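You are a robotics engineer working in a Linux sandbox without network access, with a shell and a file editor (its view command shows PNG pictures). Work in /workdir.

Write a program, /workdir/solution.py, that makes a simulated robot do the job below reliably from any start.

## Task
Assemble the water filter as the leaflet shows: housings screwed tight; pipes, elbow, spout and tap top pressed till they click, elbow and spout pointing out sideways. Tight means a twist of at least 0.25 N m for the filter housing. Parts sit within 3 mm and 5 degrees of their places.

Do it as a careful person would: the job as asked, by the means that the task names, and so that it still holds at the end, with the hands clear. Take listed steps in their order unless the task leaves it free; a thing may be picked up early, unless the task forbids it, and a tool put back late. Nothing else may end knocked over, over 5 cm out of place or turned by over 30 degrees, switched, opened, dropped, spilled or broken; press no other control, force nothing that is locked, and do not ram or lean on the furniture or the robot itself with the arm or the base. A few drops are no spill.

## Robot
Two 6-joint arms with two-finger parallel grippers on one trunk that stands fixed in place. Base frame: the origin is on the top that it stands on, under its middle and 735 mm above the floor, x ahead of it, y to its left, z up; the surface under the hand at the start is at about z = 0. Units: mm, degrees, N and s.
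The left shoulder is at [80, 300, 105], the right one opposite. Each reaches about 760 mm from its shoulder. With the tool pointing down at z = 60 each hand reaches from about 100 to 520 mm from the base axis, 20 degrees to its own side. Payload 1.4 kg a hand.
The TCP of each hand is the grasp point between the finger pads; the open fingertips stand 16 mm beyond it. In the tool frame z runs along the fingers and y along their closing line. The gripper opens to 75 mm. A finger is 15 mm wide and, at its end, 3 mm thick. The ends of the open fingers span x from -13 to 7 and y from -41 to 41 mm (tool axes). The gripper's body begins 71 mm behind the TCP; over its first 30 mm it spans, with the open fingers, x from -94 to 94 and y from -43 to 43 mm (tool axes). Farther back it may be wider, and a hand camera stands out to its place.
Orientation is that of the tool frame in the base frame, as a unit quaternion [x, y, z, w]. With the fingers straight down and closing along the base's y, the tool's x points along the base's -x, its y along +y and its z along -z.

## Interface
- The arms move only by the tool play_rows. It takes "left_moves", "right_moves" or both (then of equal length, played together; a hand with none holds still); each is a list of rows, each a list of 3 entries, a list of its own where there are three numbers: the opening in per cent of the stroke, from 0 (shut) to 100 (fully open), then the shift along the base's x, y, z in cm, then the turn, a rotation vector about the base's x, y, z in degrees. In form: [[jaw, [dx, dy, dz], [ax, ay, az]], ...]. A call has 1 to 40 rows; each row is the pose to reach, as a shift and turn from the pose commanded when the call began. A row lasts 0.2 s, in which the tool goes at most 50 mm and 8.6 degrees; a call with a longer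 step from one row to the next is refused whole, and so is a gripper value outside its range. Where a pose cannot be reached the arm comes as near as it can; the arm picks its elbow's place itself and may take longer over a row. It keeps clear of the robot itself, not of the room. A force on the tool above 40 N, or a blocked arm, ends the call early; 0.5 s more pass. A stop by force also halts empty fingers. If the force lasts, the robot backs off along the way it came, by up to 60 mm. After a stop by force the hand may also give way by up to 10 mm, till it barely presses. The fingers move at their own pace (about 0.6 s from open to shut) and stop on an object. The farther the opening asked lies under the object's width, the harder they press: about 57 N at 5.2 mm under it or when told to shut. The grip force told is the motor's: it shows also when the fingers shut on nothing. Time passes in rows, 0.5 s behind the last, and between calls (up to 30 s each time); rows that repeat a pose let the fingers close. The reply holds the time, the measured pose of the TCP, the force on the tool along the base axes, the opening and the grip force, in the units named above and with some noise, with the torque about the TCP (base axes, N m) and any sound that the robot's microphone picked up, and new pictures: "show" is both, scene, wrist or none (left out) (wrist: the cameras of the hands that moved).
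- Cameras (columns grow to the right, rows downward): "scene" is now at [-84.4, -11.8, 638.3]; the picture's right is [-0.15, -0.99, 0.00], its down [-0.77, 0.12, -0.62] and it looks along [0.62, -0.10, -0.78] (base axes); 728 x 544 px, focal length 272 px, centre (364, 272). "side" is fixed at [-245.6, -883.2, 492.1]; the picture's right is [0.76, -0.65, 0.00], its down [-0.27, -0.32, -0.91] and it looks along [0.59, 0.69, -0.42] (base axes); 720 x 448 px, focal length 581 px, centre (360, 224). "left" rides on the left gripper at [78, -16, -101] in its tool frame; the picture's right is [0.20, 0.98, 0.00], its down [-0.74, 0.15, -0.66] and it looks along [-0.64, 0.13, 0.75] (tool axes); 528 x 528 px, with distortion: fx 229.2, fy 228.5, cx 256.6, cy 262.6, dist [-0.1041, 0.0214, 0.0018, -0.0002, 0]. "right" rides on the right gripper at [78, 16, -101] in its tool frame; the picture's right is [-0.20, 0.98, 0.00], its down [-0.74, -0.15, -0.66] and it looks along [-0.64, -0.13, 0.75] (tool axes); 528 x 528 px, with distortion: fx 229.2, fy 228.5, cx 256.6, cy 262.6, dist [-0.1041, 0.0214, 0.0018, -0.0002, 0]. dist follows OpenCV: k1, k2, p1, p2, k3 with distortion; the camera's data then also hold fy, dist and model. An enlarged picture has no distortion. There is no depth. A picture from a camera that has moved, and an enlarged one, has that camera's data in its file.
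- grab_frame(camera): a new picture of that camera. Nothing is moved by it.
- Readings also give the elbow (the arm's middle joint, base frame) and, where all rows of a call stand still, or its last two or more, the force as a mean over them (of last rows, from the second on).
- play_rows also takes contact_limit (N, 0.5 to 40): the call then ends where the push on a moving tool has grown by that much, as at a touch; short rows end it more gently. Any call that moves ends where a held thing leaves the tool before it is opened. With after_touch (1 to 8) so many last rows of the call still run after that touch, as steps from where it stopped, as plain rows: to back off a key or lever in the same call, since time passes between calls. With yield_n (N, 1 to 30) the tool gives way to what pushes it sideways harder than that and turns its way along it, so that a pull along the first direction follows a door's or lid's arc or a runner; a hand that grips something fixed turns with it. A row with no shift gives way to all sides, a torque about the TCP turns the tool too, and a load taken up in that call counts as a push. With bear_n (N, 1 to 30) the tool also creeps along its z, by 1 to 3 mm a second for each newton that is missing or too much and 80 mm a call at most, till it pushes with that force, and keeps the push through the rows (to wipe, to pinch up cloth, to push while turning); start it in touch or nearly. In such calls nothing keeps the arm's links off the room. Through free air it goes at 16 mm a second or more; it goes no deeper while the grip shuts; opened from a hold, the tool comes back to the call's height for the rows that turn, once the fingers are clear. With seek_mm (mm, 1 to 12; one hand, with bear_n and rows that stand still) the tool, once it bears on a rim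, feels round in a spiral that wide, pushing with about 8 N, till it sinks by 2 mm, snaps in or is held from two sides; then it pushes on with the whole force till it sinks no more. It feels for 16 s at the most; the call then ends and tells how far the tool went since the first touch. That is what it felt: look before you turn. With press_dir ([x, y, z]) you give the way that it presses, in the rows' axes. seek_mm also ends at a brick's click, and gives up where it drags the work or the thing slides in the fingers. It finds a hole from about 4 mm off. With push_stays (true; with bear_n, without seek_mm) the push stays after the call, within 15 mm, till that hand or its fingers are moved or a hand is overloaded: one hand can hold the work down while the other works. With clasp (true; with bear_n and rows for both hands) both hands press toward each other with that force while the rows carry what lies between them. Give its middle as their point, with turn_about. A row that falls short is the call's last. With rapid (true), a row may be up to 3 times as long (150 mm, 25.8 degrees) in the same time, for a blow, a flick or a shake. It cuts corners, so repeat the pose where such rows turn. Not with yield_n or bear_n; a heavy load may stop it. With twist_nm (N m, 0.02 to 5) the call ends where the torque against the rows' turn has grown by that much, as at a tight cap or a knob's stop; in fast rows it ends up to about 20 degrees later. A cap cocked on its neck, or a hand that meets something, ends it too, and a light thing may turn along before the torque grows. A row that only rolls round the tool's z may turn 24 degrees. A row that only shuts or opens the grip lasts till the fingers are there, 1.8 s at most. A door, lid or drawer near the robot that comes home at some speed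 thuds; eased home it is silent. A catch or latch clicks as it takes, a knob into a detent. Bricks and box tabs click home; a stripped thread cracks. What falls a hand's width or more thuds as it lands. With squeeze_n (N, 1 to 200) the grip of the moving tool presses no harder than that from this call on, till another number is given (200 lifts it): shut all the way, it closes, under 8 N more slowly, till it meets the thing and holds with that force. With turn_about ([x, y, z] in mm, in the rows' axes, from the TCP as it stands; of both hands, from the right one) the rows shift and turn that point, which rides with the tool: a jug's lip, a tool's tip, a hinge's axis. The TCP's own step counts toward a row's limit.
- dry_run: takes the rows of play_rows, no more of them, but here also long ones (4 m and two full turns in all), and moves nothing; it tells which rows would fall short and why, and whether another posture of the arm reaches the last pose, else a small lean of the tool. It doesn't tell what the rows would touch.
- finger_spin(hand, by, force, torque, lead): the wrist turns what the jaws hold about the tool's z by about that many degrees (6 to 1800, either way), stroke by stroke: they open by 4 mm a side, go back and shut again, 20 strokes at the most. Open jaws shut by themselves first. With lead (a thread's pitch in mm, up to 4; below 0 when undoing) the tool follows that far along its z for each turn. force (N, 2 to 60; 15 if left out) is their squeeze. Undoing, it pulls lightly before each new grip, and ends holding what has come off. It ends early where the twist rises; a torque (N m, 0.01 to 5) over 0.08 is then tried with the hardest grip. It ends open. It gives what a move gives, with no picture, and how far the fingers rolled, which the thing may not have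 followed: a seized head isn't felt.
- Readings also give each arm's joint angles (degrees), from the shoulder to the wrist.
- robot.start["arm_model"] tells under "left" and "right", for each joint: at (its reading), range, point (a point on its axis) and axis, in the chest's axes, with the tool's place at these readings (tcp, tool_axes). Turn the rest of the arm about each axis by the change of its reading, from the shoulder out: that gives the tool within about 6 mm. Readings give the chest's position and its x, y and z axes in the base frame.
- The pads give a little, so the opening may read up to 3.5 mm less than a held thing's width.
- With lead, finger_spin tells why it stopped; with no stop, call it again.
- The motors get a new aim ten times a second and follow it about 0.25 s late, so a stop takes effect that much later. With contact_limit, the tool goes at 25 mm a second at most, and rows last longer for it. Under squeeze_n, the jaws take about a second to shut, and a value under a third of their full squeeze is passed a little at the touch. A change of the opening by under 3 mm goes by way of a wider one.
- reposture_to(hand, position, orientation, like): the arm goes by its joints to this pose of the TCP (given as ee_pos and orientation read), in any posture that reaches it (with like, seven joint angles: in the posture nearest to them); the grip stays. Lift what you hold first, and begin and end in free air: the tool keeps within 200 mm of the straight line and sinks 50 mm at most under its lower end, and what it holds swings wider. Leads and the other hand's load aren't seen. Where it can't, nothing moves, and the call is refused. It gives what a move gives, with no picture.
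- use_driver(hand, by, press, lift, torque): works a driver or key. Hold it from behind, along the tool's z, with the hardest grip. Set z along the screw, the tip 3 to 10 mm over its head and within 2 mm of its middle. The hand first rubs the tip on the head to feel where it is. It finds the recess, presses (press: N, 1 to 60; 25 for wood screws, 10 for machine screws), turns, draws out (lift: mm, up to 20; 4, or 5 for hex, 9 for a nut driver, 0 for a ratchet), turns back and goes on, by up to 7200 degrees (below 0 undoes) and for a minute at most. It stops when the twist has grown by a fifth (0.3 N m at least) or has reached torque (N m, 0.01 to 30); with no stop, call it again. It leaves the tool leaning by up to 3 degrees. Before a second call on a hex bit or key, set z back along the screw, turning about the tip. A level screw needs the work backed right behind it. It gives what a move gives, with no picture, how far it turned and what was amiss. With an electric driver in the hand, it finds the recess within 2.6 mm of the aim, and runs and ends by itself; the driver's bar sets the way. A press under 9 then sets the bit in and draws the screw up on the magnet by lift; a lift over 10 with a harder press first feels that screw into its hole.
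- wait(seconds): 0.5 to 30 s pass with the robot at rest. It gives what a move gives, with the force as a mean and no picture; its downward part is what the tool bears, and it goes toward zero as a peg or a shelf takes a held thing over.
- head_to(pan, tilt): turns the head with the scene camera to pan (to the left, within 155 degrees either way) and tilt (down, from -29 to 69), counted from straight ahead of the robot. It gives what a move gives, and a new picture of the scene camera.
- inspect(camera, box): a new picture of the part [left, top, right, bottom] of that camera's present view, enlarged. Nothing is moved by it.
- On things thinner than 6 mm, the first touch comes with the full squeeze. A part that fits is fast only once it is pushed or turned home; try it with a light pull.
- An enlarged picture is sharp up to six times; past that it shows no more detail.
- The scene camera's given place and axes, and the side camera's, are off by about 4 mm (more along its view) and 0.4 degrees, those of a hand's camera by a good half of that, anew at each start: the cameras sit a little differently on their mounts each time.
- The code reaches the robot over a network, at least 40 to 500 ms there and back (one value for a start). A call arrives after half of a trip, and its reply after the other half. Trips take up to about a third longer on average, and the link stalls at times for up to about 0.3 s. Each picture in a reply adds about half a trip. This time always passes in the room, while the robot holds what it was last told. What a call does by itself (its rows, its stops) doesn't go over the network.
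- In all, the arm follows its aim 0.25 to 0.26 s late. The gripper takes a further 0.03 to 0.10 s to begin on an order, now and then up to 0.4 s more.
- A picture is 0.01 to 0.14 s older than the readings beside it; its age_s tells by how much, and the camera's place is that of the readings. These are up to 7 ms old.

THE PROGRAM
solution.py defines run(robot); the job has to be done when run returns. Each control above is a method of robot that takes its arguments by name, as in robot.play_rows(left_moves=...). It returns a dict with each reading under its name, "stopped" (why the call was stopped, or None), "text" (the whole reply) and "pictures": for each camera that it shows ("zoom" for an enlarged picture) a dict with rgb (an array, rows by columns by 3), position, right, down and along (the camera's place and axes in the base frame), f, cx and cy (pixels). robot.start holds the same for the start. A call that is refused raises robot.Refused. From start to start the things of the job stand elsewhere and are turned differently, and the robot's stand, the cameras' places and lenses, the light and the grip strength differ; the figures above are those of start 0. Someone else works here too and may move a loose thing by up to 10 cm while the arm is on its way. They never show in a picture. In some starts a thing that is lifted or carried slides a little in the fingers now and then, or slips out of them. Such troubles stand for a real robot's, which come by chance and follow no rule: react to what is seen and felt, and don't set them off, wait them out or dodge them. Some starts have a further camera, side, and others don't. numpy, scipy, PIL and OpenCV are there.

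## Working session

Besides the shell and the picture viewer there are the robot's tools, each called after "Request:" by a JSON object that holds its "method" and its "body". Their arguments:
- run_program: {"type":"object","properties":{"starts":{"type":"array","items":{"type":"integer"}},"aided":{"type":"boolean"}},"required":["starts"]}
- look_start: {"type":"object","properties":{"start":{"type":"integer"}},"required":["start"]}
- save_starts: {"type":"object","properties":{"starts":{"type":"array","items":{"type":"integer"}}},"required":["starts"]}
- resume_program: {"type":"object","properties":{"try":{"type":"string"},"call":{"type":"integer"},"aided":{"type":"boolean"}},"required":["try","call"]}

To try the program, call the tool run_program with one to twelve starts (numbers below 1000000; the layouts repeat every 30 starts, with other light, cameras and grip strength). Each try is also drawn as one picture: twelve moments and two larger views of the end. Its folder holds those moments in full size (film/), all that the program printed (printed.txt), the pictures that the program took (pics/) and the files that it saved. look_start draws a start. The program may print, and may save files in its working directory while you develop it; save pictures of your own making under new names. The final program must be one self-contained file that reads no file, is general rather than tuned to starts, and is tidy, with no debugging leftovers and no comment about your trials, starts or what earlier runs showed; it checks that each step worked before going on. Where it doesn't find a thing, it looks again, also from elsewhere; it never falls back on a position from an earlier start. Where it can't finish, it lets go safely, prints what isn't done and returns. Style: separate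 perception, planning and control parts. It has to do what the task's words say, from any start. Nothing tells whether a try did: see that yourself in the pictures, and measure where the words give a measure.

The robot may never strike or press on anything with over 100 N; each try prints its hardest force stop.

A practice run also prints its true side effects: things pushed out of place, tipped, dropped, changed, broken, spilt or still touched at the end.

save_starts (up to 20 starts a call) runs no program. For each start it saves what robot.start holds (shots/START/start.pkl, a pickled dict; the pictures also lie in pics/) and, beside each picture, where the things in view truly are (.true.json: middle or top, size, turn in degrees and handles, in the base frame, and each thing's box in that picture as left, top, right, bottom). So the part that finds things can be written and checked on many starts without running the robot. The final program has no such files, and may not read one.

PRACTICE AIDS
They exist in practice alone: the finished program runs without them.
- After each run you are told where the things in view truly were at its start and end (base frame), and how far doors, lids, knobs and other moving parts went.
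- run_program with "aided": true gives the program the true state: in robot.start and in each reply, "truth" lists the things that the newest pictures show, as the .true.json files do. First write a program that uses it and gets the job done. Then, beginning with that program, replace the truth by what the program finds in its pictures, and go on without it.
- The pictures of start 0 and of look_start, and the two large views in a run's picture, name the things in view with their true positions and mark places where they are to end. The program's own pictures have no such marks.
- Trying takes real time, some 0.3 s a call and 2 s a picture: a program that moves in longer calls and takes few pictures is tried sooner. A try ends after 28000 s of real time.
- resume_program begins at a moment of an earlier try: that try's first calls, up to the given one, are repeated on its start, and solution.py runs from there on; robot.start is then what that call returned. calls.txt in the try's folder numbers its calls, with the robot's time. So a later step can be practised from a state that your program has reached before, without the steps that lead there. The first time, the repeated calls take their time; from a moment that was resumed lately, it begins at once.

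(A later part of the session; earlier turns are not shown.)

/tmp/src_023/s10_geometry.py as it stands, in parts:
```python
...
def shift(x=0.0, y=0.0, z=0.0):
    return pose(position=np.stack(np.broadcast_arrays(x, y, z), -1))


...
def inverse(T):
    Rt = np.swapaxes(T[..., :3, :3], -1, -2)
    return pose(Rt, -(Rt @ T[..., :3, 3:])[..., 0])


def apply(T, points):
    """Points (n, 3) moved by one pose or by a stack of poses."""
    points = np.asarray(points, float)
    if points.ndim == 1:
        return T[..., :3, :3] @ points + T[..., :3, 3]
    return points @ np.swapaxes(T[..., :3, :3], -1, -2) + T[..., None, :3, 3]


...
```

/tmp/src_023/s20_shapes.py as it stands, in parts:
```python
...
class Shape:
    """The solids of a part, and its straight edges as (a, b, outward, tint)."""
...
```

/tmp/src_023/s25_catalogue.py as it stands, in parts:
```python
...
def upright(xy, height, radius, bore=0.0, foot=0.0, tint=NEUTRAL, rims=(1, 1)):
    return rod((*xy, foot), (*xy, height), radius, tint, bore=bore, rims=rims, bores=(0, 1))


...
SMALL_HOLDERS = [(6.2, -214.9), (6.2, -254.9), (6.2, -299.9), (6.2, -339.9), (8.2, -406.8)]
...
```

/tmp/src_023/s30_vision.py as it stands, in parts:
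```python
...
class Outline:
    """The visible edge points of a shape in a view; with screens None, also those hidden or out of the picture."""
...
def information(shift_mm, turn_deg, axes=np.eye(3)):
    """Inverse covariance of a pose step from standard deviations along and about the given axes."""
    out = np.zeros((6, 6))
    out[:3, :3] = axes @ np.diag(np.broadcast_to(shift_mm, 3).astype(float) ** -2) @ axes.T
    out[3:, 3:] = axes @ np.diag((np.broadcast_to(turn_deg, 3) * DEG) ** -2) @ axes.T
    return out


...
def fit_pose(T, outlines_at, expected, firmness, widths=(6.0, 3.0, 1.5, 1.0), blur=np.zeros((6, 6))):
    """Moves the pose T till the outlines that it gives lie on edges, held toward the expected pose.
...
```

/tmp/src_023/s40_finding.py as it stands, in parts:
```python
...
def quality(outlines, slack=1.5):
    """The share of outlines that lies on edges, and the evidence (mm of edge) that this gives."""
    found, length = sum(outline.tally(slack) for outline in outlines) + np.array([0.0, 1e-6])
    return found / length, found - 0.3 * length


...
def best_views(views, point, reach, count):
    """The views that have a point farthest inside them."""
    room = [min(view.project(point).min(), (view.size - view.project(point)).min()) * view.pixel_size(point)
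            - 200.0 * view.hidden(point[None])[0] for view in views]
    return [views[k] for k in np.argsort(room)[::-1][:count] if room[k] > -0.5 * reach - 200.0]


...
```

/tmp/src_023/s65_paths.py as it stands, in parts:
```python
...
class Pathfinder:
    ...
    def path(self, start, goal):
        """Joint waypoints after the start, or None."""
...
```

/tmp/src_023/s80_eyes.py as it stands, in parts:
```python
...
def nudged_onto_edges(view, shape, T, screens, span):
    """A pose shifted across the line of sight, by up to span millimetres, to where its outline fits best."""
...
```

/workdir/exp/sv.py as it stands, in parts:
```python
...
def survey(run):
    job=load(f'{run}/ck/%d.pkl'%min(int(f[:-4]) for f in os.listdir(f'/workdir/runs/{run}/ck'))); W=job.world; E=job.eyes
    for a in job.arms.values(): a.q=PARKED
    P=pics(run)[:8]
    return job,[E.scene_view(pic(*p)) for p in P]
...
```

View /workdir/v/m.png

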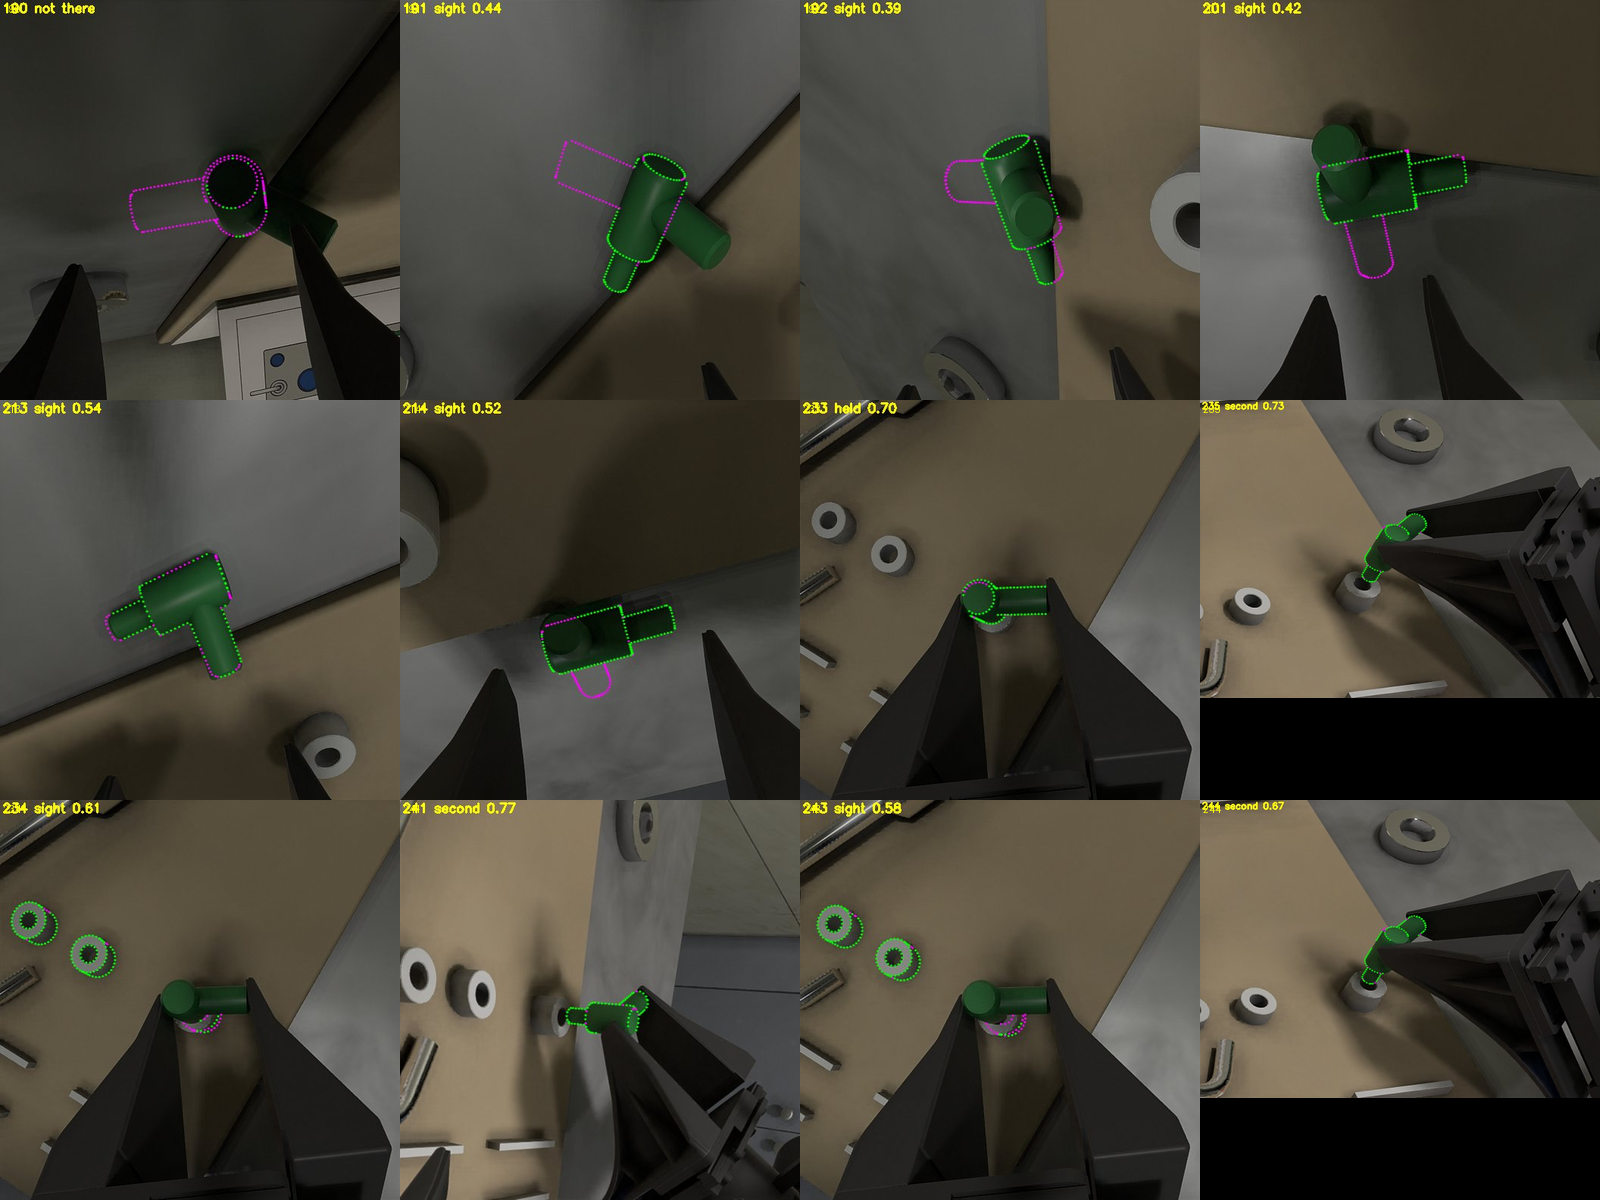

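```bash
cd /workdir; cat src/s40_finding.py
```

```text
from s30_vision import *  #DEV

# ======================================================================================
# PERCEPTION, HIGH LEVEL: the model of the table, and finding things in pictures.
# ======================================================================================

FAINT = 0.68
# How far a sighting is in doubt: clear, faint and not yet looked at from close by, or faint even from there.
CLEAR, UNCHECKED, UNCLEAR = range(3)


class Part:
    """One part: loose, held, or in a place on the base. T is its pose in the robot's frame.
    finished: nothing is left to do to it. wound: by how much it has been screwed on. misses: failed tries to take it."""

    def __init__(self, kind, T, doubt=CLEAR):
        self.kind, self.T, self.doubt, self.place, self.held = kind, T, doubt, None, False
        self.finished, self.wound, self.misses = False, 0.0, 0

    @property
    def middle(self):
        return apply(self.T, self.kind.shape.middle)

    def solid(self):
        return self.kind.body.moved(self.T)

    def screen(self):
        return self.kind.shape.opaque.moved(self.T)


class World:
    """What is known of the things on the table. holders: the pose of the board as a hand last saw its holders.
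    refuted: (kind, point) of sightings that a close look did not bear out. shunned: tool poses that gave trouble."""

    def __init__(self, board):
        self.board, self.holders, self.base, self.parts = board, board, None, []
        self.refuted, self.shunned = [], []
        self.fixed = [TABLE_BLOCK] + ROBOT_SOLIDS + [solid.moved(board) for solid in BOARD_SOLIDS]
        self.floors = [TABLE_BLOCK, self.fixed[1 + len(ROBOT_SOLIDS)]]
        self.fittings = ROBOT_SOLIDS + [solid.moved(board) for solid in BOARD_SOLIDS[1:-2]]

    def set_base(self, T):
        self.base = T
        for part in self.parts:
            if part.place is not None:
                part.T = T @ part.place

    def standing(self, without=()):
        return [part for part in self.parts if not part.held and part not in without]

    def loose(self, kind=None, doubt=UNCLEAR):
        return [part for part in self.standing() if part.place is None and kind in (None, part.kind) and part.doubt <= doubt]

    def refute(self, part):
        self.parts.remove(part)
        self.refuted.append((part.kind, part.middle))

    def touching(self, part):
        """The loose parts that lie against a part."""
        skin = apply(part.T, part.kind.hull)
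        return [near for near in self.loose() if near is not part and near.solid().distance(skin).min() < 5.0]

    def burdens(self, part):
        """The loose parts that would be lifted along with a part."""
        swept = apply(part.T, part.kind.hull) + np.arange(0.0, 45.0, 3.0)[:, None, None] * EZ
        others = [near for near in self.loose() if near is not part and norm(near.middle - part.middle) < 200.0]
        gaps = [near.solid().distance(swept.reshape(-1, 3)).reshape(len(swept), -1).min(1) for near in others]
        return [near for near, gap in zip(others, gaps) if gap.min() < min(gap[0] - 1.0, -2.0)]

    def base_solids(self):
        return [] if self.base is None else [BASE_BLOCK.moved(self.base), BASE.rods.moved(self.base)]

    def obstacles(self, without=()):
        return Obstacles(self.fixed + self.base_solids() + [part.solid() for part in self.standing(without)])

    def screens(self, without=()):
        """The solids that can hide something."""
        return [part.screen() for part in self.standing(without)] + self.fittings[-5:] + self.base_solids()

    def base_screens(self, T):
        """The solids that can hide the base if it stands at T, with the fitted parts on it."""
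        poses = [part.T if part.place is None else T @ part.place for part in self.standing()]
        return [part.kind.shape.opaque.moved(P) for part, P in zip(self.standing(), poses)] + self.fittings[-5:]

    def familiar(self, without=()):
        """The solids whose edges are accounted for."""
        return (self.fittings + [BOARD_RIM.moved(self.board), BASE_RIM.moved(self.base), BASE.rods.moved(self.base)]
                + [part.solid() for part in self.standing(without) if part.doubt == CLEAR])

    def floor(self, points):
        """The height of the table or of the board under points."""
        low, high = BOARD_BLOCK.bounds()
        local = points[..., :2] - self.board[:2, 3]
        return BOARD_TOP * ((local > low[:2]) & (local < high[:2])).all(-1)

    def over_base(self, points):
        return (np.abs(apply(inverse(self.base), points)[..., :2]) < BASE_BLOCK.bounds()[1][:2]).all(-1)

    def fixture(self, on_base):
        return self.base if on_base else self.holders

    def fixture_screens(self, on_base):
        return self.base_screens(self.base) if on_base else [part.screen() for part in self.standing()] + self.base_solids()

    def sockets(self, kind):
        return ([self.base @ socket for socket in BASE_SOCKETS.get(kind, [])]
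                + [self.holders @ socket for socket in BOARD_SOCKETS.get(kind, [])])

    def socket_under(self, part):
        """The pose of a loose part that stands in a socket, turned as it is; None if it does not."""
        for socket in self.sockets(part.kind):
            local = inverse(socket) @ part.T
            if norm(local[:3, 3] * (1.0, 1.0, 0.5)) < 7.0 and local[2, 2] > 0.9:
                return socket @ turn(2, math.atan2(local[1, 0] - local[0, 1], local[0, 0] + local[1, 1]))

    def intruders(self, kind, place):
        """The loose parts in the room that a part needs on its way down into a place."""
        column = np.concatenate([apply(lifted(place, rise * EZ), kind.hull) for rise in (0.0, kind.hover / 2, kind.hover)])
        return [part for part in self.loose() if part.solid().distance(column).min() < 1.0]

    def settled(self, part):
        """The pose in which a part comes to rest when it is let go in a socket or just over the table."""
        socketed, T = self.socket_under(part), part.kind.levelled(part.T)
        if socketed is not None:
            return socketed
        return lifted(T, (self.floor(part.middle) - apply(T, part.kind.corners)[:, 2].min()) * EZ)

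    def on_table(self, points, margin=0.0):
        local = points[..., :2] - self.board[:2, 3]
        return (points[..., 0] > 20.0) & (local[..., 0] < 370.0) & (np.abs(local[..., 1]) < TABLE_HALF_WIDTH - margin)


def from_above(view, height, low, high, step):
    """The colours of a level plane as a map (rows along x), and where on it each cell lies."""
    x, y = np.meshgrid(np.arange(low[0], high[0], step), np.arange(low[1], high[1], step), indexing="ij")
    cells = np.stack([x, y, np.full_like(x, height)], -1)
    return sample(view.colours(), view.project(cells)), cells


def rough_board(view):
    """The board is the tan rectangle on the grey table."""
    colours, cells = from_above(view, BOARD_TOP, (60, -1000), (700, 1000), 4.0)
    tan = np.log((colours[..., 0] + 5) / (colours[..., 2] + 5))
    tan = np.where(np.abs(tan) > 0.55, 0.0, tan).astype(np.float32)
    low, high = BOARD_BLOCK.bounds()
    rim, depth, width = 10, 70, round((high[1] - low[1]) / 4)
    pattern = np.full((rim + depth, width + 2 * rim), -1.0, np.float32)
    pattern[rim:, rim:-rim] = 0.0
    pattern[rim:, rim:-rim] = -pattern.sum() / (depth * width)
    match = cv2.filter2D(tan, -1, pattern, anchor=(0, 0))[:-rim - depth, :-width - 2 * rim]
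    row, column = np.unravel_index(match.argmax(), match.shape)
    return pose(position=cells[row + rim, column + rim] - (low[0] + 2, low[1] + 2, 0))


def white_balance(view, board):
    """The leaflet's paper tells the colour of the light."""
    across, up = np.meshgrid(np.linspace(-430, -30, 40), np.linspace(0.05, 0.6, 12))
    paper = np.stack([177 + 153 * up, across, 264 * up], -1).reshape(1, -1, 3)
    colours = sample(view.colours(), view.project(apply(board, paper[0]))[None])[0]
    white = np.median(colours[colours.sum(1) >= np.median(colours.sum(1))], 0)
    return np.clip(white / white[1], 0.85, 1.15)


def measure_board(views, rough):
    """Fits the board, which is level and square to the robot. Returns its pose and the correction of the camera."""
    seen, _ = fit_pose(rough, lambda T: [Outline(v, BOARD, T) for v in views], rough, information(12.0, 0.6),
                       widths=(14.0, 9.0, 6.0, 3.0, 1.5, 1.0))
    eye = pose(position=views[0].eye)
    board = eye @ pose(seen[:3, :3].T) @ inverse(eye) @ seen
    board[2, 3] = BOARD_TOP
    return board, board @ inverse(seen)


def quality(outlines, slack=1.5):
    """The share of outlines that lies on edges, and the evidence (mm of edge) that this gives."""
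    found, length = sum(outline.tally(slack) for outline in outlines) + np.array([0.0, 1e-6])
    return found / length, found - 0.3 * length


def base_guesses(view, world):
    """Likely poses of the base, a white slab with dark necks, in a view of the whole table."""
    step, size = 4.0, 101
    top = world.board[:3, 3] + (0, 0, BASE_HEIGHT)
    colours, cells = from_above(view, top[2], top[:2] - (400, 700), top[:2] + (370, 700), step)
    white = np.log(colours.min(-1) + 10) + np.log(0.6 + 0.4 * tint_likeness(colours, NEUTRAL))
    flat = cells.reshape(-1, 3)
    unseen = view.covered(world.fittings[:6]).astype(np.float32)
    unseen = (sample(unseen, view.project(cells)) > 0) | ~world.on_table(flat).reshape(white.shape)
    white = np.where(unseen, np.median(white[~unseen]), white).astype(np.float32)
    grid = np.stack(np.meshgrid(*[(np.arange(size) - size // 2) * step] * 2, indexing="ij"), -1)
    guesses = []
    for yaw in np.arange(0, 360, 5) * DEG:
        local = grid @ turn(2, yaw)[:2, :2]
        border = (np.abs(local) - (165, 70)).max(-1)
        necks = np.min([norm(local - xy) for xy in NECKS], 0) < 22
        light, dark = (border < -3) & ~necks, (border > 8) & (border < 28)
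        pattern = light / light.sum() - 0.6 * dark / dark.sum() - 0.4 * necks / necks.sum()
        match = cv2.filter2D(white, -1, pattern.astype(np.float32), borderType=cv2.BORDER_REPLICATE)
        guesses.append((match.max(), pose(position=flat[match.argmax()]) @ turn(2, yaw)))
    guesses.sort(key=lambda guess: -guess[0])
    chosen = []
    for _, T in guesses:
        if all(norm(difference(T, C) * (1, 1, 1, 150, 150, 150)) > 35 for C in chosen):
            chosen.append(T)
    return chosen[:4] + [chosen[0] @ turn(2, math.pi)]


def fit_base(views, world, T, widths):
    """The pose of the base from a rough one, the share of its outline seen, and the evidence."""
    outlines_at = lambda T: [Outline(view, BASE, T, world.base_screens(T)) for view in views]
    T = fit_pose(T, outlines_at, T, information((15.0, 15.0, 2.0), (1.2, 1.2, 5.0)), widths)[0]
    return T, *quality(outlines_at(T))


def find_base(wide, views, world):
    """The pose of the base, or None. Once it is known, it is looked for where it was first."""
    halves, guesses = [view.halved() for view in views], base_guesses(wide, world)
    if world.base is not None:
        T, share, _ = fit_base(views, world, world.base, (8.0, 5.0, 3.0, 1.5, 1.0))
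        if share > 0.5:
            return T
        guesses = [T] + [G for G in guesses if angle_between(G[:3, 0], world.base[:3, 0]) < 45 * DEG]
        guesses += [world.base @ shift(x, y) for x, y in itertools.product((-25, 0, 25), repeat=2)]
    fits = [fit_base(halves, world, T, (8.0, 5.0, 3.0, 1.5)) for T in guesses]
    T, share, _ = fit_base(views, world, max(fits, key=lambda fit: fit[2])[0], (3.0, 1.5, 1.0))
    return T if share > (0.4 if world.base is None else 0.33) else None


@functools.lru_cache(maxsize=None)
def attitudes(kind):
    """The ways in which a loose part may be turned about its middle, closely enough for a search:
    the number of the rest or lean, the rotation, and the height of the middle."""
    shape, chosen = search_shape(kind), []
    count = 4 * int(np.clip(round(shape.reach / 6), 3, 15))
    for group, rest in enumerate(kind.rests[:1] if kind is SPOUT else kind.rests + kind.leans):
        for T in turn(2, np.arange(count) * 2 * math.pi / count) @ rest @ pose(position=-shape.middle):
            if all(kind.apart(T, C)[1] > 1.2 * math.pi / count for g, C, _ in chosen if g == group):
                chosen.append((group, T, -apply(T, shape.skin)[:, 2].min()))
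    return chosen


def search_shape(kind):
    return SPOUT_STEM if kind is SPOUT else kind.shape


def search_maps(view, kind, known):
    """The view's edges as far as they could be those of the part."""
    maps = view.edge_maps(2)
    if kind.colour in VIVID:
        width = 2 * round((9.0 if kind is PIPE else 1.0) / view.table_scale()) + 5
        likeness = np.where(known, 0.0, view.tint(kind.colour)).astype(np.float32)
        maps = (maps * (0.2 + 0.8 * cv2.dilate(likeness, np.ones((width, width), np.uint8)))).astype(np.uint8)
    return np.where(known, np.uint8(70), maps)


def standing_at(view, world, attitude, pixel):
    """The pose of a part that has its middle at a pixel and stands on the base, the board or the table."""
    _, T, height = attitude
    high = view.on_plane(pixel, height + world.base[2, 3])[0]
    if world.over_base(high):
        return lifted(T, high)
    return lifted(T, view.on_plane(pixel, height + world.floor(view.on_plane(pixel, height + BOARD_TOP)[0]))[0])


def likely_spots(view, kind, world, known, region, count):
    """Where the part's outline fits the view's edges best: scores and points. known and region are masks."""
    shape, maps = search_shape(kind), search_maps(view, kind, known)
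    width, span = (max(3, round(min(shape.reach, most) / view.table_scale())) for most in (32.0, 52.0))
    density = lambda mask, half=width: cv2.blur((mask & ~known).astype(np.float32), (2 * half + 1,) * 2)
    if kind.colour in VIVID:
        region = region & (density(view.tint(kind.colour) > 0.5, span) > 0.03)
    else:
        region = region & (density(maps.max(0) > 110) > 0.1) & (density(view.tint(kind.colour) > 0.5) > 0.2)
    stride = 2 if shape.reach < 40 else 3
    pixels = np.argwhere(region[::stride, ::stride])[:, ::-1] * stride
    cells = (pixels // 122) @ (1, 100)
    scores, choices, ways = np.zeros(len(pixels)), np.zeros(len(pixels), int), attitudes(kind)
    for name in np.unique(cells):
        members = np.nonzero(cells == name)[0]
        centre = pixels[members].mean(0).round()
        for k, way in enumerate(ways):
            outline = Outline(view, shape, standing_at(view, world, way, centre), None, max(3.5, shape.reach / 10))
            found = outline.search(pixels[members] - centre, maps)
            choices[members[found > scores[members]]] = k
            scores[members] = np.maximum(scores[members], found)
    spots = []
    while len(spots) < count and len(scores) and scores.max() > 0.3:
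        k = scores.argmax()
        spots.append((scores[k], apply(standing_at(view, world, ways[choices[k]], pixels[k]), shape.middle)))
        scores[norm(pixels - pixels[k]) < 0.5 * width + 2] = 0.0
    return spots


def clearance(ground, points):
    """The least gap between points and the ground, given that the picture may put them a little aside."""
    aside = 5.0 * np.r_[np.zeros((1, 3)), circle(np.eye(3), 4) @ turn(2, 45 * DEG)[:3, :3]]
    return ground.gaps(points + aside[:, None], far=2.0).min(1).max()


def come_to_rest(skin, T, eye, ground):
    """A thing, given by points of its skin, moved along the line of sight to the lowest place that is clear of the ground."""
    skin = apply(T, skin)
    ray = eye - skin.mean(0)
    ray = ray / max(ray[2], 0.2 * norm(ray))
    levels = (np.array([0.0, BOARD_TOP]) - skin[:, 2].min()) / ray[2]
    rise, rises = levels[1], levels[0] + np.arange(0.0, 62.0, 2.0)
    for lot in (rises[:12], rises[12:]):
        gaps = ground.gaps(skin + lot[:, None, None] * ray, far=2.0).min(1)
        if gaps.max() > -1.2:
            k = np.argmax(gaps > -1.2)
            rise = lot[k] - gaps[k]
            break
    lower = (level for level in levels if level < rise - 3.0 and clearance(ground, skin + level * ray) > -1.5)
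    return lifted(T, ray * next(lower, rise))


def best_views(views, point, reach, count):
    """The views that have a point farthest inside them."""
    room = [min(view.project(point).min(), (view.size - view.project(point)).min()) * view.pixel_size(point)
            - 200.0 * view.hidden(point[None])[0] for view in views]
    return [views[k] for k in np.argsort(room)[::-1][:count] if room[k] > -0.5 * reach - 200.0]


class Resting:
    """Fits a kind of part, as it rests among the things of the world, to a view. A fit is its pose, the share of
    its outline seen, and the evidence. without: known parts that may be this very part."""

    def __init__(self, view, kind, world, without=()):
        self.view, self.kind = view, kind
        self.ground, self.screens = world.obstacles(without), world.screens(without)
        self.familiar = view.covered(world.familiar(without), int(np.clip(2.0 / view.table_scale(), 2, 8)))

    def novelty(self, outline):
        """The share of the edges under an outline that no known thing accounts for."""
        found = outline.support() * outline.lengths()
        x, y = np.round(outline.pixels).astype(int).T
        return found[~self.familiar[y, x]].sum() / (found.sum() + 1e-6)

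    def shows_colour(self, T):
        """Whether the part's own colour, if it has a vivid one, shows where it is thought to lie."""
        region = self.view.covered([self.kind.body.moved(T)], 4) & ~self.familiar
        return self.kind.colour in VIVID and (self.view.tint(self.kind.colour)[region] > 0.5).sum() > 0.08 * region.sum() + 30

    def steadiness(self, T):
        """Less than 1 for a spout whose hook would stand free in the air."""
        return np.interp(self.ground.gaps(apply(T, SPOUT.hull[SPOUT.hull[:, 0] > 40.0])).min(), (9.0, 20.0), (1.0, 0.75))

    def fit(self, T, tilt, widths=((3.0, 2.0), (1.5, 1.0)), shape=None):
        """The fit from a rough pose, which may be tilted by about so many degrees."""
        view, kind, shape = self.view, self.kind, shape or self.kind.shape
        centred = pose(position=shape.middle)
        outlines_at = lambda M: [Outline(view, shape, M @ inverse(centred), self.screens)]
        expected = T
        for stage in widths:
            skin = shape.skin[::3] if kind is SPOUT else shape.skin[np.argsort(shape.skin @ T[2, :3])[:300]]
            M = come_to_rest(skin, T, view.eye, self.ground) @ centred
            firmness = information((8.0, 8.0, 1.5), 1.0, frame_along(view.eye - M[:3, 3]))
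            firmness[3:, 3:] = information(1.0, (tilt, tilt, 15.0))[3:, 3:]
            T = fit_pose(M, outlines_at, pose(expected[:3, :3], M[:3, 3]), firmness, stage)[0] @ inverse(centred)
        outline, = outlines_at(T @ centred)
        share, evidence = quality([outline])
        sunk = clearance(self.ground, apply(T, shape.skin[::3] if kind is SPOUT else kind.hull))
        trust = (np.interp(outline.share, (0.0, 0.3, 0.55), (0.0, 0.75, 1.0)) * ramp(sunk, -7.0, -3.0)
                 * np.interp(self.novelty(outline), (0.25, 0.6), (0.6, 1.0)))
        if kind is TRIM:
            # Seen edge-on it is a colourless rectangle, which any straight lines pass for.
            trust *= ramp(abs(T[:3, 2] @ unit(view.eye - T[:3, 3])), 0.15, 0.4)
        if shape is SPOUT.shape:
            # Its stem alone is just two straight lines: both ends have to show.
            found = outline.support() * outline.lengths()
            trust *= np.interp(min(found[outline.local[:, 2] < 53.0].sum(), found[outline.local[:, 0] > 8.0].sum()), (12, 40), (0.55, 1))
            trust *= self.steadiness(T)
        return T, share * trust, min(evidence, evidence * trust)

    def levelled(self, fit):
        """A fit in which the part lies flat, unless the one given is clearly better."""
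        flat = self.kind.levelled(fit[0])
        if self.kind.apart(flat, fit[0])[1] > 22 * DEG:
            return fit
        T, share, evidence = self.fit(flat, 0.3)
        return (T, max(share, fit[1]), max(evidence, fit[2])) if share > 0.9 * fit[1] else fit

    def socketed(self, socket, turns=None, firmness=information(1.0, (2.0, 2.0, 20.0))):
        """The fit of a part that stands in a socket, with a little play, and is turned by about one of some angles."""
        view, shape, maps = self.view, self.kind.shape, self.view.edge_maps(3)
        if turns is None:
            # With its hook in line with the camera, the spout's outline would count the stem's edges twice.
            turns = np.arange(0, 360, 10)
            aside = np.abs((socket @ turn(2, turns * DEG))[:, :3, 1] @ unit(view.eye - socket[:3, 3]))
            turns = turns[(self.kind is not SPOUT) | (aside > 0.35 * aside.max())]
        outlines_at = lambda T: [Outline(view, shape, T, self.screens)]
        shifts = np.array(list(itertools.product(range(-6, 7, 2), repeat=2)))
        starts = sorted(socket @ turn(2, turns * DEG), key=lambda T: -outlines_at(T)[0].search(shifts, maps).max())
        poses = [fit_pose(T, outlines_at, T, firmness, (6.0, 4.0, 2.5, 1.5, 1.0))[0] for T in starts[:4]]
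        return max(((T, *quality(outlines_at(T))) for T in poses), key=lambda fit: fit[2])

    def with_hook(self, T):
        """With the spout's stem found, tries its hook all the way round. For each way the stem is swung toward
        the camera, which hardly shows, till the hook is just clear of the ground, and a little farther."""
        view, collar, foot = self.view, apply(T, 30.0 * EZ), SPOUT.hull[SPOUT.hull[:, 2] < 50.0]
        axis = unit(np.cross(T[:3, 2], view.eye - collar))
        stems = [small_moves(np.r_[0, 0, 0, angle * axis], collar) @ T for angle in np.arange(-32.0, 61.0, 4.0)]
        stems = np.array([come_to_rest(foot, stem, view.eye, self.ground) for stem in stems])
        tried = []
        for rolls in turn(2, np.arange(0, 360, 10) * DEG).reshape(-1, 3, 4, 4):
            poses = []
            for roll in rolls:
                gaps = self.ground.gaps(apply(stems @ roll, SPOUT.hull), far=2.0).min(1)
                clear, nearly = (gaps > -3.5).argmax(), (gaps > -10.0).argmax()
                poses += [stems[k] @ roll for k in {nearly, clear, clear + 2} if k < len(stems) and gaps[k] > -10.0]
            tried += sorted(((self.hook_score(C), C) for C in poses), key=lambda entry: -entry[0])[:2]
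        tried.sort(key=lambda entry: -entry[0])
        fits = [self.fit(C, 8.0, ((6.0, 3.0), (2.0, 1.2))) for _, C in tried[:10]]
        return max(fits, key=lambda fit: fit[2], default=(T, 0.0, 0.0))

    def hook_score(self, T):
        outline = Outline(self.view, SPOUT.shape, T, self.screens)
        shifts = np.array(list(itertools.product(range(-6, 7, 2), repeat=2)))
        return outline.search(shifts, self.view.edge_maps(3)).max() * self.steadiness(T) * (0.7 + 0.3 * outline.share)


def coarsened(view, scale):
    """The view halved until a pixel on the table is about so many millimetres wide."""
    while view.table_scale() < scale:
        view = view.halved()
    return view


class Finder:
    """Looks for parts in a set of views, and on top of the base only if told to."""

    def __init__(self, views, world, on_base=False):
        self.views, self.world, self.on_base = views, world, bool(on_base)
        self.small = [coarsened(view, 0.9) for view in views]

    def spots(self, kind, count, known, near):
        found = []
        for view in self.small:
            grid = np.stack(np.meshgrid(*(np.arange(0, n, 4) for n in view.size)), -1)
            region = self.world.on_table(view.on_plane(grid, 25.0))
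            if near is not None:
                region &= norm(np.cross(view.rays(grid), near[0] - view.eye)) < near[1]
            region = np.kron(region.reshape(grid.shape[:2]), np.ones((4, 4), bool))[:view.size[1], :view.size[0]]
            if region.any():
                found += likely_spots(view, kind, self.world, view.covered(known + view.screens, 1), region, count)
        chosen = []
        for _, point in sorted(found, key=lambda spot: -spot[0]):
            if all(norm(np.cross(unit(point - self.views[0].eye), point - c)) > 9.0 for c in chosen):
                chosen.append(point)
        return chosen[:count]

    def identify(self, resting, point, known):
        """The best fit of a part round a point."""
        view, kind, shape = resting.view, resting.kind, search_shape(resting.kind)
        maps = view.made(("search", kind.name), lambda: search_maps(view, kind, view.covered(known, 0)))
        span = np.arange(-5, 6) * max(1, round(1.3 / view.pixel_size(point)))
        shifts, centre, best = np.array(list(itertools.product(span, span))), view.project(point), {}
        for way in attitudes(kind):
            outline = Outline(view, shape, standing_at(view, self.world, way, centre), None, max(4.0, shape.reach / 7))
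            found = outline.search(shifts, maps)
            best.setdefault(way[0], []).append((found.max(), centre + shifts[found.argmax()], way))
        ranked = [sorted(group, key=lambda entry: -entry[0]) for group in best.values()]
        tried = sorted((entry for group in ranked for entry in group[:2]), key=lambda entry: -entry[0])
        fits = []
        for score, pixel, way in tried[:4] + [entry for entry in tried[4:] if entry[2][0] == 0][:1]:
            if score >= 0.7 * tried[0][0]:
                T, stable = standing_at(view, self.world, way, pixel), way[0] < len(kind.rests)
                T, share, evidence = resting.fit(T, 4.0 if stable else 12.0, shape=shape)
                fits.append((T, share, evidence - (0.0 if stable else 4.0 + 0.08 * abs(evidence))))
        fit = max(fits, key=lambda fit: fit[2])
        if kind is SPOUT and fit[1] > 0.22:
            fit = resting.with_hook(fit[0])
        return resting.levelled(fit) if fit[1] > 0.25 else fit

    def candidates(self, kind, count, near=None, without=()):
        """Fits of a part, best first. near: (point, radius) narrows the search."""
        world = self.world
        known = world.fittings + world.base_solids()[self.on_base:] + [part.screen() for part in world.standing(without)]
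        rims = [BOARD_RIM.moved(world.board), BASE_RIM.moved(world.base)] * (kind.colour not in VIVID)
        resting = functools.lru_cache(maxsize=None)(lambda view: Resting(view, kind, world, without))
        fits = [self.identify(resting(view), point, known) for point in self.spots(kind, count, known + rims, near)
                for view in best_views(self.views, point, search_shape(kind).reach, 1)]
        fits += [resting(view).socketed(socket) for socket in world.sockets(kind)
                 if near is None or norm(apply(socket, kind.shape.middle) - near[0]) < near[1] + kind.shape.reach
                 for view in best_views(self.views, apply(socket, kind.shape.middle), 0.0, 1)]
        for view in self.views:
            view.release("search")
        return sorted((fit for fit in fits if fit[1] > FAINT * kind.sure), key=lambda fit: -fit[2])

    def add(self, kind, wanted, doubt, near):
        """Enters up to so many further parts of a kind into the world. Clear ones oust those in doubt."""
        world = self.world
        weaker = [part for part in world.loose() if part.doubt > doubt == CLEAR]
        for T, share, _ in self.candidates(kind, 3 + 3 * wanted, near, weaker):
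            part = Part(kind, T, CLEAR if share > kind.sure else UNCHECKED)
            refuted = sum(k is kind and norm(point - part.middle) < max(15.0, 0.6 * kind.shape.reach) for k, point in world.refuted)
            ousted = [known for known in world.standing() if coincide(part, known)]
            if wanted and part.doubt <= doubt and refuted <= (part.doubt == CLEAR) and all(known in weaker for known in ousted):
                part.share = share  #DEV
                world.parts = [known for known in world.parts if known not in ousted] + [part]
                wanted -= 1
        if not wanted and doubt == CLEAR:
            world.parts = [part for part in world.parts if part.kind is not kind or part not in weaker]

    def add_missing(self, near=None):
        """Clear sightings go first, so that a poor match of one kind cannot take the place of another."""
        for doubt in (CLEAR, UNCHECKED):
            for kind, wanted in missing_parts(self.world, doubt).items():
                self.add(kind, wanted, doubt, near)


def coincide(part, known):
    """Whether a part would take up the room of another."""
    if part.kind is known.kind and norm(part.middle - known.middle) < 0.7 * min(part.kind.shape.reach, 40.0):
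        return True
    return (known.solid().distance(apply(part.T, part.kind.hull)) < -0.5).mean() > 0.12


def missing_parts(world, doubt=UNCLEAR):
    """How many parts of each kind are not accounted for with at most some doubt, the most telling kinds first."""
    counts = {kind: sum(k is kind for k, _ in STEPS) - sum(part.kind is kind and part.doubt <= doubt for part in world.parts)
              for kind in (HOUSING, RESIN, RING, ELBOW, PIPE, TAP, SEDIMENT, CARBON, SPOUT, TRIM, GUIDE)}
    return {kind: count for kind, count in counts.items() if count > 0}
```

```bash
cd /workdir; cat exp/ck.py exp/tb.py exp/nf.py exp/sv.py exp/sc.py | head -150; cat exp/t2.py
```

```text
import os,sys
os.environ['OMP_NUM_THREADS']=os.environ['OPENBLAS_NUM_THREADS']='1'
sys.path.insert(0,'/workdir/src'); os.chdir('/workdir/exp')
import numpy as np, pickle
np.set_printoptions(precision=1,suppress=True,linewidth=170)
import s90_job as J
from s90_job import *
import devlog
def load(path):
    g=vars(J); names=devlog._named(g)
    names.update({k:v for k,v in g.items() if isinstance(v,type)})
    class R: Refused=RuntimeError
    names['robot']=R(); names['none']={}
    class U(pickle.Unpickler):
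        def persistent_load(s,k): return names[k]
        def find_class(s,m,n): return g[n] if n in g and isinstance(g[n],type) and 'numpy' not in m and 'scipy' not in m else super().find_class(m,n)
    job=U(open('/workdir/runs/'+path,'rb')).load(); W=job.world
    if not hasattr(W,'holders'):
        W.holders=W.board
        for p in W.parts: p.doubt=int(p.doubtful); p.misses=0
    return job
def route(R):
    leg=R.best()
    if leg is None: return 'NONE take=%s'%R.can_take()
    tables={(way,hand):np.array([stop[way][hand].by_grasp() for stop in R.stops]).reshape(-1,len(g)) for way in (0,1) for hand,g in R.grasps.items()}
    legs,cost=R.cheapest(tables); out=[f'{cost:.1f}']
    for hand,grasp,take,leave,_,_ in legs:
        d=lambda o:(lambda k:f"tilt{angle_between(o.tool(k)[:3,2],-EZ)/DEG:.0f} c{o.cost[k]:.1f} at{o.part_pose(k)[:3,3].round()} up{o.part_pose(k)[2,:3].round(1)}{'S' if o.seated else ''}")(o.best_for(grasp))
        g=R.grasps[hand]
        out.append(f"  {hand} w{g.width[grasp]:.0f} gc{g.cost[grasp]:.1f} z{g.T[grasp][:3,2].round(1)}: {d(take[0]) if take[0] is not None else ''} > {d(leave[0])}")
    return '\n'.join(out)
from nf import *
import json,glob,time
from PIL import Image
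import s80_eyes
s80_eyes.show=lambda *a,**k:''
s80_eyes.log=lambda *a,**k:print('     ',*[round(x,2) if isinstance(x,float) else x for x in a])
def pics(run):
    fs=sorted(glob.glob(f'/workdir/runs/{run}/pics/*_zoom.json'),key=lambda f:int(os.path.basename(f).split('_')[0]))
    return [(f,json.load(open(f))) for f in fs]
def pic(f,j): return dict(j,rgb=np.array(Image.open(f[:-4]+'png').convert('RGB')))
if __name__=='__main__':
  for s in sys.argv[1:]:
    run=f'021_start{s}'
    for step,kind in ((15,ELBOW),(17,SPOUT)):
        try: job=at(run,step)
        except Exception: continue
        W=job.world; E=job.eyes
        for a in job.arms.values(): a.q=PARKED
        part=[p for p in W.parts if p.kind is kind and p.place is not None]
        if not part: continue
        part=part[0]; mid=apply(part.T,0.8*kind.shape.middle); best=None
        for f,j in pics(run):
            if norm(np.array(j['position'])-E.head.told[:3,3])<15:
                w,h=Image.open(f[:-4]+'png').size
                d=np.array(j['along'])+np.array(j['right'])*(w/2-j['cx'])/j['f']+np.array(j['down'])*(h/2-j['cy'])/j['f']
                if norm(np.cross(unit(d),mid-j['position']))<22: best=(f,j)
        if best is None: print(s,kind.name,'no pic'); continue
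        v=E.scene_view(pic(*best)); ok=E.align(v,True,part.T[:3,3],[kind.shape.opaque.moved(part.T).grown(2.0)]); t=time.time()
        a=E.turned_by(v,part); print(s,kind.name,os.path.basename(best[0]),ok,a and round(a/DEG,1),round(time.time()-t,1),'s')
from ck import *
def at(run,step):
    for l in open(f'/workdir/runs/{run}/log.txt'):
        if l.startswith(f'STEP {step} '): call=l.split('[call ')[1].split()[0]
    return load(f'{run}/ck/{call}.pkl')
def detail(P,q):
    tools=P.arm.tool(q); pts=apply(tools,P.points)
    solved,margin=P.arm.solve(tools)
    return f"all {P.around.all.gaps(pts,P.radii).min():.1f} arm {P.around.arm_gaps(q[None])[0]:.1f} body {P.around.body.gaps(pts[:len(HAND)],HAND[:,3]+SELF_MARGINS).min():.1f} margin {margin/DEG:.1f} dq {np.abs(solved-q).max():.3f} q {q/DEG}"
if __name__=='__main__':
    job=at('021_start20',12); W=job.world; kind,place=STEPS[12]
    part,goal,leg=job.choose(kind,W.base@place)
    arm=job.arms[leg.hand]
    so=leg.source@leg.T@shift(z=-leg.back)
    q=arm.joints_for(so)
    print(leg.hand,leg.cost,[ (h,a.q/DEG) for h,a in job.arms.items()])
    job.arms[other(leg.hand)].q=PARKED
    P=job.hands.pathfinder(arm,float(opening_for(leg.width)))
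    print('start',detail(P,arm.q)); print('goal',detail(P,q)); print(P.path(arm.q,q), arm.width)
    for r in [(0, 0), (-6, 0), (-14, 0), (-24, 0), (-16, 10), (-34, 14)]:
        print(r,[P.edge_cost(e,e+np.array([0,*r,0,0,0])*DEG,min(2,P.room(np.array([arm.q,q]))[0].min()-1)) for e in (arm.q,q)])
from tb import *
import s40_finding
def survey(run):
    job=load(f'{run}/ck/%d.pkl'%min(int(f[:-4]) for f in os.listdir(f'/workdir/runs/{run}/ck'))); W=job.world; E=job.eyes
    for a in job.arms.values(): a.q=PARKED
    P=pics(run)[:8]
    return job,[E.scene_view(pic(*p)) for p in P]
def draw(v,shape,Ts,W,name,box=None):
    im=v.rgb.copy()
    for T,c in zip(Ts,[(0,255,0),(255,0,255),(255,255,0),(0,255,255)]):
        for p in Outline(v,shape,T,None,4).pixels: cv2.circle(im,tuple(int(x) for x in p),1,c,-1)
    if box is not None:
        c=v.project(box).astype(int); r=int(150/v.pixel_size(box)); im=im[max(c[1]-r,0):c[1]+r,max(c[0]-r,0):c[0]+r]
    Image.fromarray(im).save(name)
if __name__=='__main__':
    for s,pt in ((23,(562,-483,15)),(28,(255,-167,50))):
        job,V=survey(f'021_start{s}'); pt=np.array(pt,float)
        v=best_views(V,pt,60,1)[0]; draw(v,SPOUT.shape,[p.T for p in job.world.loose(SPOUT)],job.world,f'/workdir/v/s{s}.png',pt)
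        print(s,job.world.board[:3,3],job.world.base[:3,3],[p.middle for p in job.world.loose(SPOUT)])
from tb import *
def parts(hand,q,opening=45.):
    f=link_frames(hand,q); P=np.r_[apply(f[6],hand_points(hand,opening)),arm_points(f)]; R=np.r_[HAND[:,3]+SELF_MARGINS,ARM[:,4]+15]
    out={}
    sol={'trunk':[ROBOT_SOLIDS[0].subset([0])],'pole':[ROBOT_SOLIDS[0].subset([1])],'plate':ROBOT_SOLIDS[1:2] if hand=='left' else ROBOT_SOLIDS[3:4],'foot':ROBOT_SOLIDS[2:3] if hand=='left' else ROBOT_SOLIDS[4:5],'ofoot':ROBOT_SOLIDS[3:5] if hand=='left' else ROBOT_SOLIDS[1:3],'oarm':[arm_solid(other(hand),PARKED)]}
    lab=lambda i:('A%d'%(i-len(HAND)) if i>=len(HAND) else 'H%d,%d'%tuple(HAND[i,[0,2]]))
    for k,s in sol.items():
        g=Obstacles([x.grown(-4.) if isinstance(x,Rods) else x for x in s]).gaps(P,R,far=200); out[k]=(g.min(),lab(g.argmin()))
    own=apply(inverse(f[1])@f[6],hand_points(hand,50.)); g=UPPER_ARM.gaps(own,HAND[:,3]+SELF_MARGINS,far=200); out['upper']=(g.min(),lab(g.argmin()))
    return ' '.join(f'{k} {g:.0f} {l}' for k,(g,l) in sorted(out.items(),key=lambda e:e[1][0])[:3])
if __name__=='__main__':
  for run in ('023_start66','022_start36'):
    job=at(run,8); W=job.world; kind,place=STEPS[8]
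    for a in job.arms.values(): a.q=PARKED
    print(run,job.hands.calibration.errors('left')[[0,5]])
    part=W.loose(kind)[0]
    for n in range(5):
        leg=Router(W,job.arms,part,W.base@place).best(); arm=job.arms[leg.hand]
        G=leg.source@leg.T
        print(round(leg.cost,1),'tilt',round(angle_between(G[:3,2],-EZ)/DEG),'z',G[:3,2].round(2),'x',G[:3,0].round(2),'back',leg.back)
        for nm,T in (('grasp',G),('off',G@shift(z=-leg.back))):
            q=arm.joints_for(T); print('    ',nm,q/DEG,parts(leg.hand,q))
        W.shunned+= [G]*3
import ctypes, fcntl, random, traceback
ctypes.CDLL('libc.so.6').mallopt(-3, 1 << 20)
_survey = Eyes.survey
def _locked(self, *a, **k):
    files = [open(f'/tmp/survey{i}.lock', 'w') for i in range(4)]
    for f in files:
        try: fcntl.flock(f, fcntl.LOCK_EX | fcntl.LOCK_NB); break
        except OSError: pass
    else: fcntl.flock(random.choice(files), fcntl.LOCK_EX)
    try: return _survey(self, *a, **k)
    finally: [f.close() for f in files]
Eyes.survey = _locked
def things(tap):
    t = tap.truth
    if t is None: return []
    if isinstance(t, dict): t = t.get('things', None) or sum([v['things'] if isinstance(v, dict) else v for v in t.values() if isinstance(v, (dict, list))], [])
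    return [e for e in t if isinstance(e, dict) and 'centre' in e]
def verdict(job, tap):
    seen = {}
    for x in (-130, 0, 135):
        job.eyes.scene_zoom(apply(job.world.base, np.array(list(itertools.product((x - 45, x + 45), (-70, 60), (0, 110))))))
        seen.update({(e['name'], tuple(e['centre'])): e for e in things(tap)})
    base = [e for e in seen.values() if e['name'] == 'filter base']
    if not base: return log('no truth', str(tap.truth)[:300])
    B = pose(position=base[0]['centre']) @ turn(2, base[0]['yaw'] * DEG)
    log('TRUTH base', base[0]['centre'], base[0]['yaw'], base[0]['tilt'], '|', ' | '.join(f"{e['name'].split()[-1][:5]} {apply(inverse(B), np.array(e['centre'])).round().astype(int).tolist()} y{wrap((e['yaw'] - base[0]['yaw']) * DEG) / DEG:.0f} t{e['tilt']}" for e in sorted(seen.values(), key=lambda e: e['name']) if e is not base[0]))
def run(robot):
    tap = Tap(robot); job = Job(tap); job.begin(52.0)
    steps(job, tap, ORDER)
def steps(job, tap, order):
    failed, t0 = [], tap.time
    for k in order:
        kind, place = STEPS[k]
        log("STEP", k, kind.name, now()); checkpoint(job, globals())
        tap.deadline = min(tap.time + (600 if kind in (HOUSING, ELBOW, SPOUT) or k == 0 else 300), t0 + 2700)
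        try: done = job.fit(kind, place)
        except TimeoutError: done = False
        except Exception: done = False; log(traceback.format_exc())
        if not done:
            failed.append(k); log("FAILED", k); tap.deadline = tap.time + 90
            try: job.leave()
            except Exception: log(traceback.format_exc()); break
            if len(failed) > 2 or tap.time > t0 + 2700: break
    tap.deadline = 1e9
    job.leave(); verdict(job, tap)
    log("END", now()); print('failed', failed, 'last', k)
ORDER=range(18)
```

```bash
cd /workdir/exp; cat > h5.py <<'E'
from sv import *
for run in sorted(glob.glob('/workdir/runs/023_start*'))+sorted(glob.glob('/workdir/runs/022_start*'))[:8]:
    run=os.path.basename(run)
    try: job,V=survey(run)
    except Exception as e: print(run,e); continue
    W=job.world; out=[]
    for xy in SMALL_HOLDERS[2:]:
        sh=Shape([upright((0,0),10.6,9.9,4.7)]); T=W.board@shift(*xy)
        v=best_views(V,T[:3,3],20,1)[0]
        S=nudged_onto_edges(v,sh,T,(),8.)
        M=fit_pose(S,lambda M:[Outline(v,sh,M)],T,information((8,8,0.05),0.05),(3.,2.,1.5,1.,1.))[0]
        out.append((apply(inverse(W.board),M[:3,3])[:2]-xy,round(quality([Outline(v,sh,M)])[0],2)))
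    print(run,W.board[:2,3],*[f'{d} {q}' for d,q in out], (out[2][0]-out[1][0]))
E
python3 h5.py
```

```text
023_start30 [ 350.7 -101.3] [-0.1  0. ] 0.76 [-0.1  0. ] 0.7 [ 0.2 -0.6] 0.75 [ 0.3 -0.6]
023_start31 [352.6 100.5] [0.  0.1] 0.82 [-0.1  0. ] 0.8 [0.1 0.2] 0.65 [0.1 0.2]
023_start33 [ 345.5 -198.3] [-0.1  0.1] 0.71 [-0.1  0. ] 0.64 [ 0.2 -1.1] 0.72 [ 0.3 -1.1]
023_start37 [345.9 101.9] [-0.  -0.1] 0.75 [-0.1 -0.1] 0.78 [0.1 0.2] 0.69 [0.2 0.2]
023_start40 [344.9  97.5] [-0.1 -0.1] 0.78 [-0.1 -0. ] 0.75 [0.1 0.2] 0.6 [0.2 0.2]
023_start42 [359.1 -83.9] [-0.  0.] 0.76 [-0.1  0. ] 0.71 [ 0.2 -0.5] 0.63 [ 0.3 -0.5]
023_start43 [350.    0.9] [-0.1  0. ] 0.77 [-0.1 -0. ] 0.77 [-0.1 -0.1] 0.57 [ 0.1 -0.1]
023_start44 [349.9 -98.6] [-0.1  0.1] 0.71 [-0.1  0. ] 0.71 [ 0.1 -0.6] 0.68 [ 0.2 -0.6]
023_start45 [353.4   2.6] [-0.1  0. ] 0.77 [-0.1 -0. ] 0.79 [ 0.2 -0.2] 0.68 [ 0.4 -0.2]
023_start66 [307.6 -50.7] [-0.  0.] 0.73 [-0. -0.] 0.7 [-0.2 -0.3] 0.66 [-0.2 -0.3]
023_start69 [351.6  -0.5] [-0.1  0. ] 0.76 [-0.  0.] 0.72 [-0.  -0.2] 0.61 [ 0.  -0.2]
023_start87 [348.9  99. ] [-0.1 -0.1] 0.78 [-0.1 -0.1] 0.78 [0.2 0.2] 0.66 [0.3 0.2]
022_start32 [354.   95.3] [-0.1 -0. ] 0.79 [-0.2 -0.1] 0.77 [0.2 0.2] 0.69 [0.4 0.2]
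022_start34 [348.9 -92.3] [-0.1  0.1] 0.77 [-0.1  0. ] 0.72 [ 0.2 -0.6] 0.64 [ 0.3 -0.6]
022_start35 [348.4 205.4] [-0.1 -0. ] 0.8 [-0.  -0.1] 0.81 [0.3 0.6] 0.7 [0.3 0.7]
022_start36 [295.7 -51.8] [ 0. -0.] 0.75 [ 0. -0.] 0.71 [-0.  -0.5] 0.67 [-0.  -0.4]
022_start38 [350.4   2.5] [-0.1  0. ] 0.68 [-0.1 -0. ] 0.76 [ 0.  -0.1] 0.6 [ 0.1 -0.1]
022_start39 [349.1   2.5] [-0.1 -0. ] 0.78 [-0.1  0. ] 0.77 [ 0.2 -0.2] 0.73 [ 0.3 -0.2]
022_start50 [348.8 -96.1] [-0.1  0.1] 0.69 [-0.1  0.1] 0.65 [ 0.1 -0.7] 0.58 [ 0.2 -0.8]
022_start51 [ 349. -194.] [-0.  0.] 0.73 [-0.   0.1] 0.71 [ 0.2 -1.1] 0.7 [ 0.2 -1.1]
```

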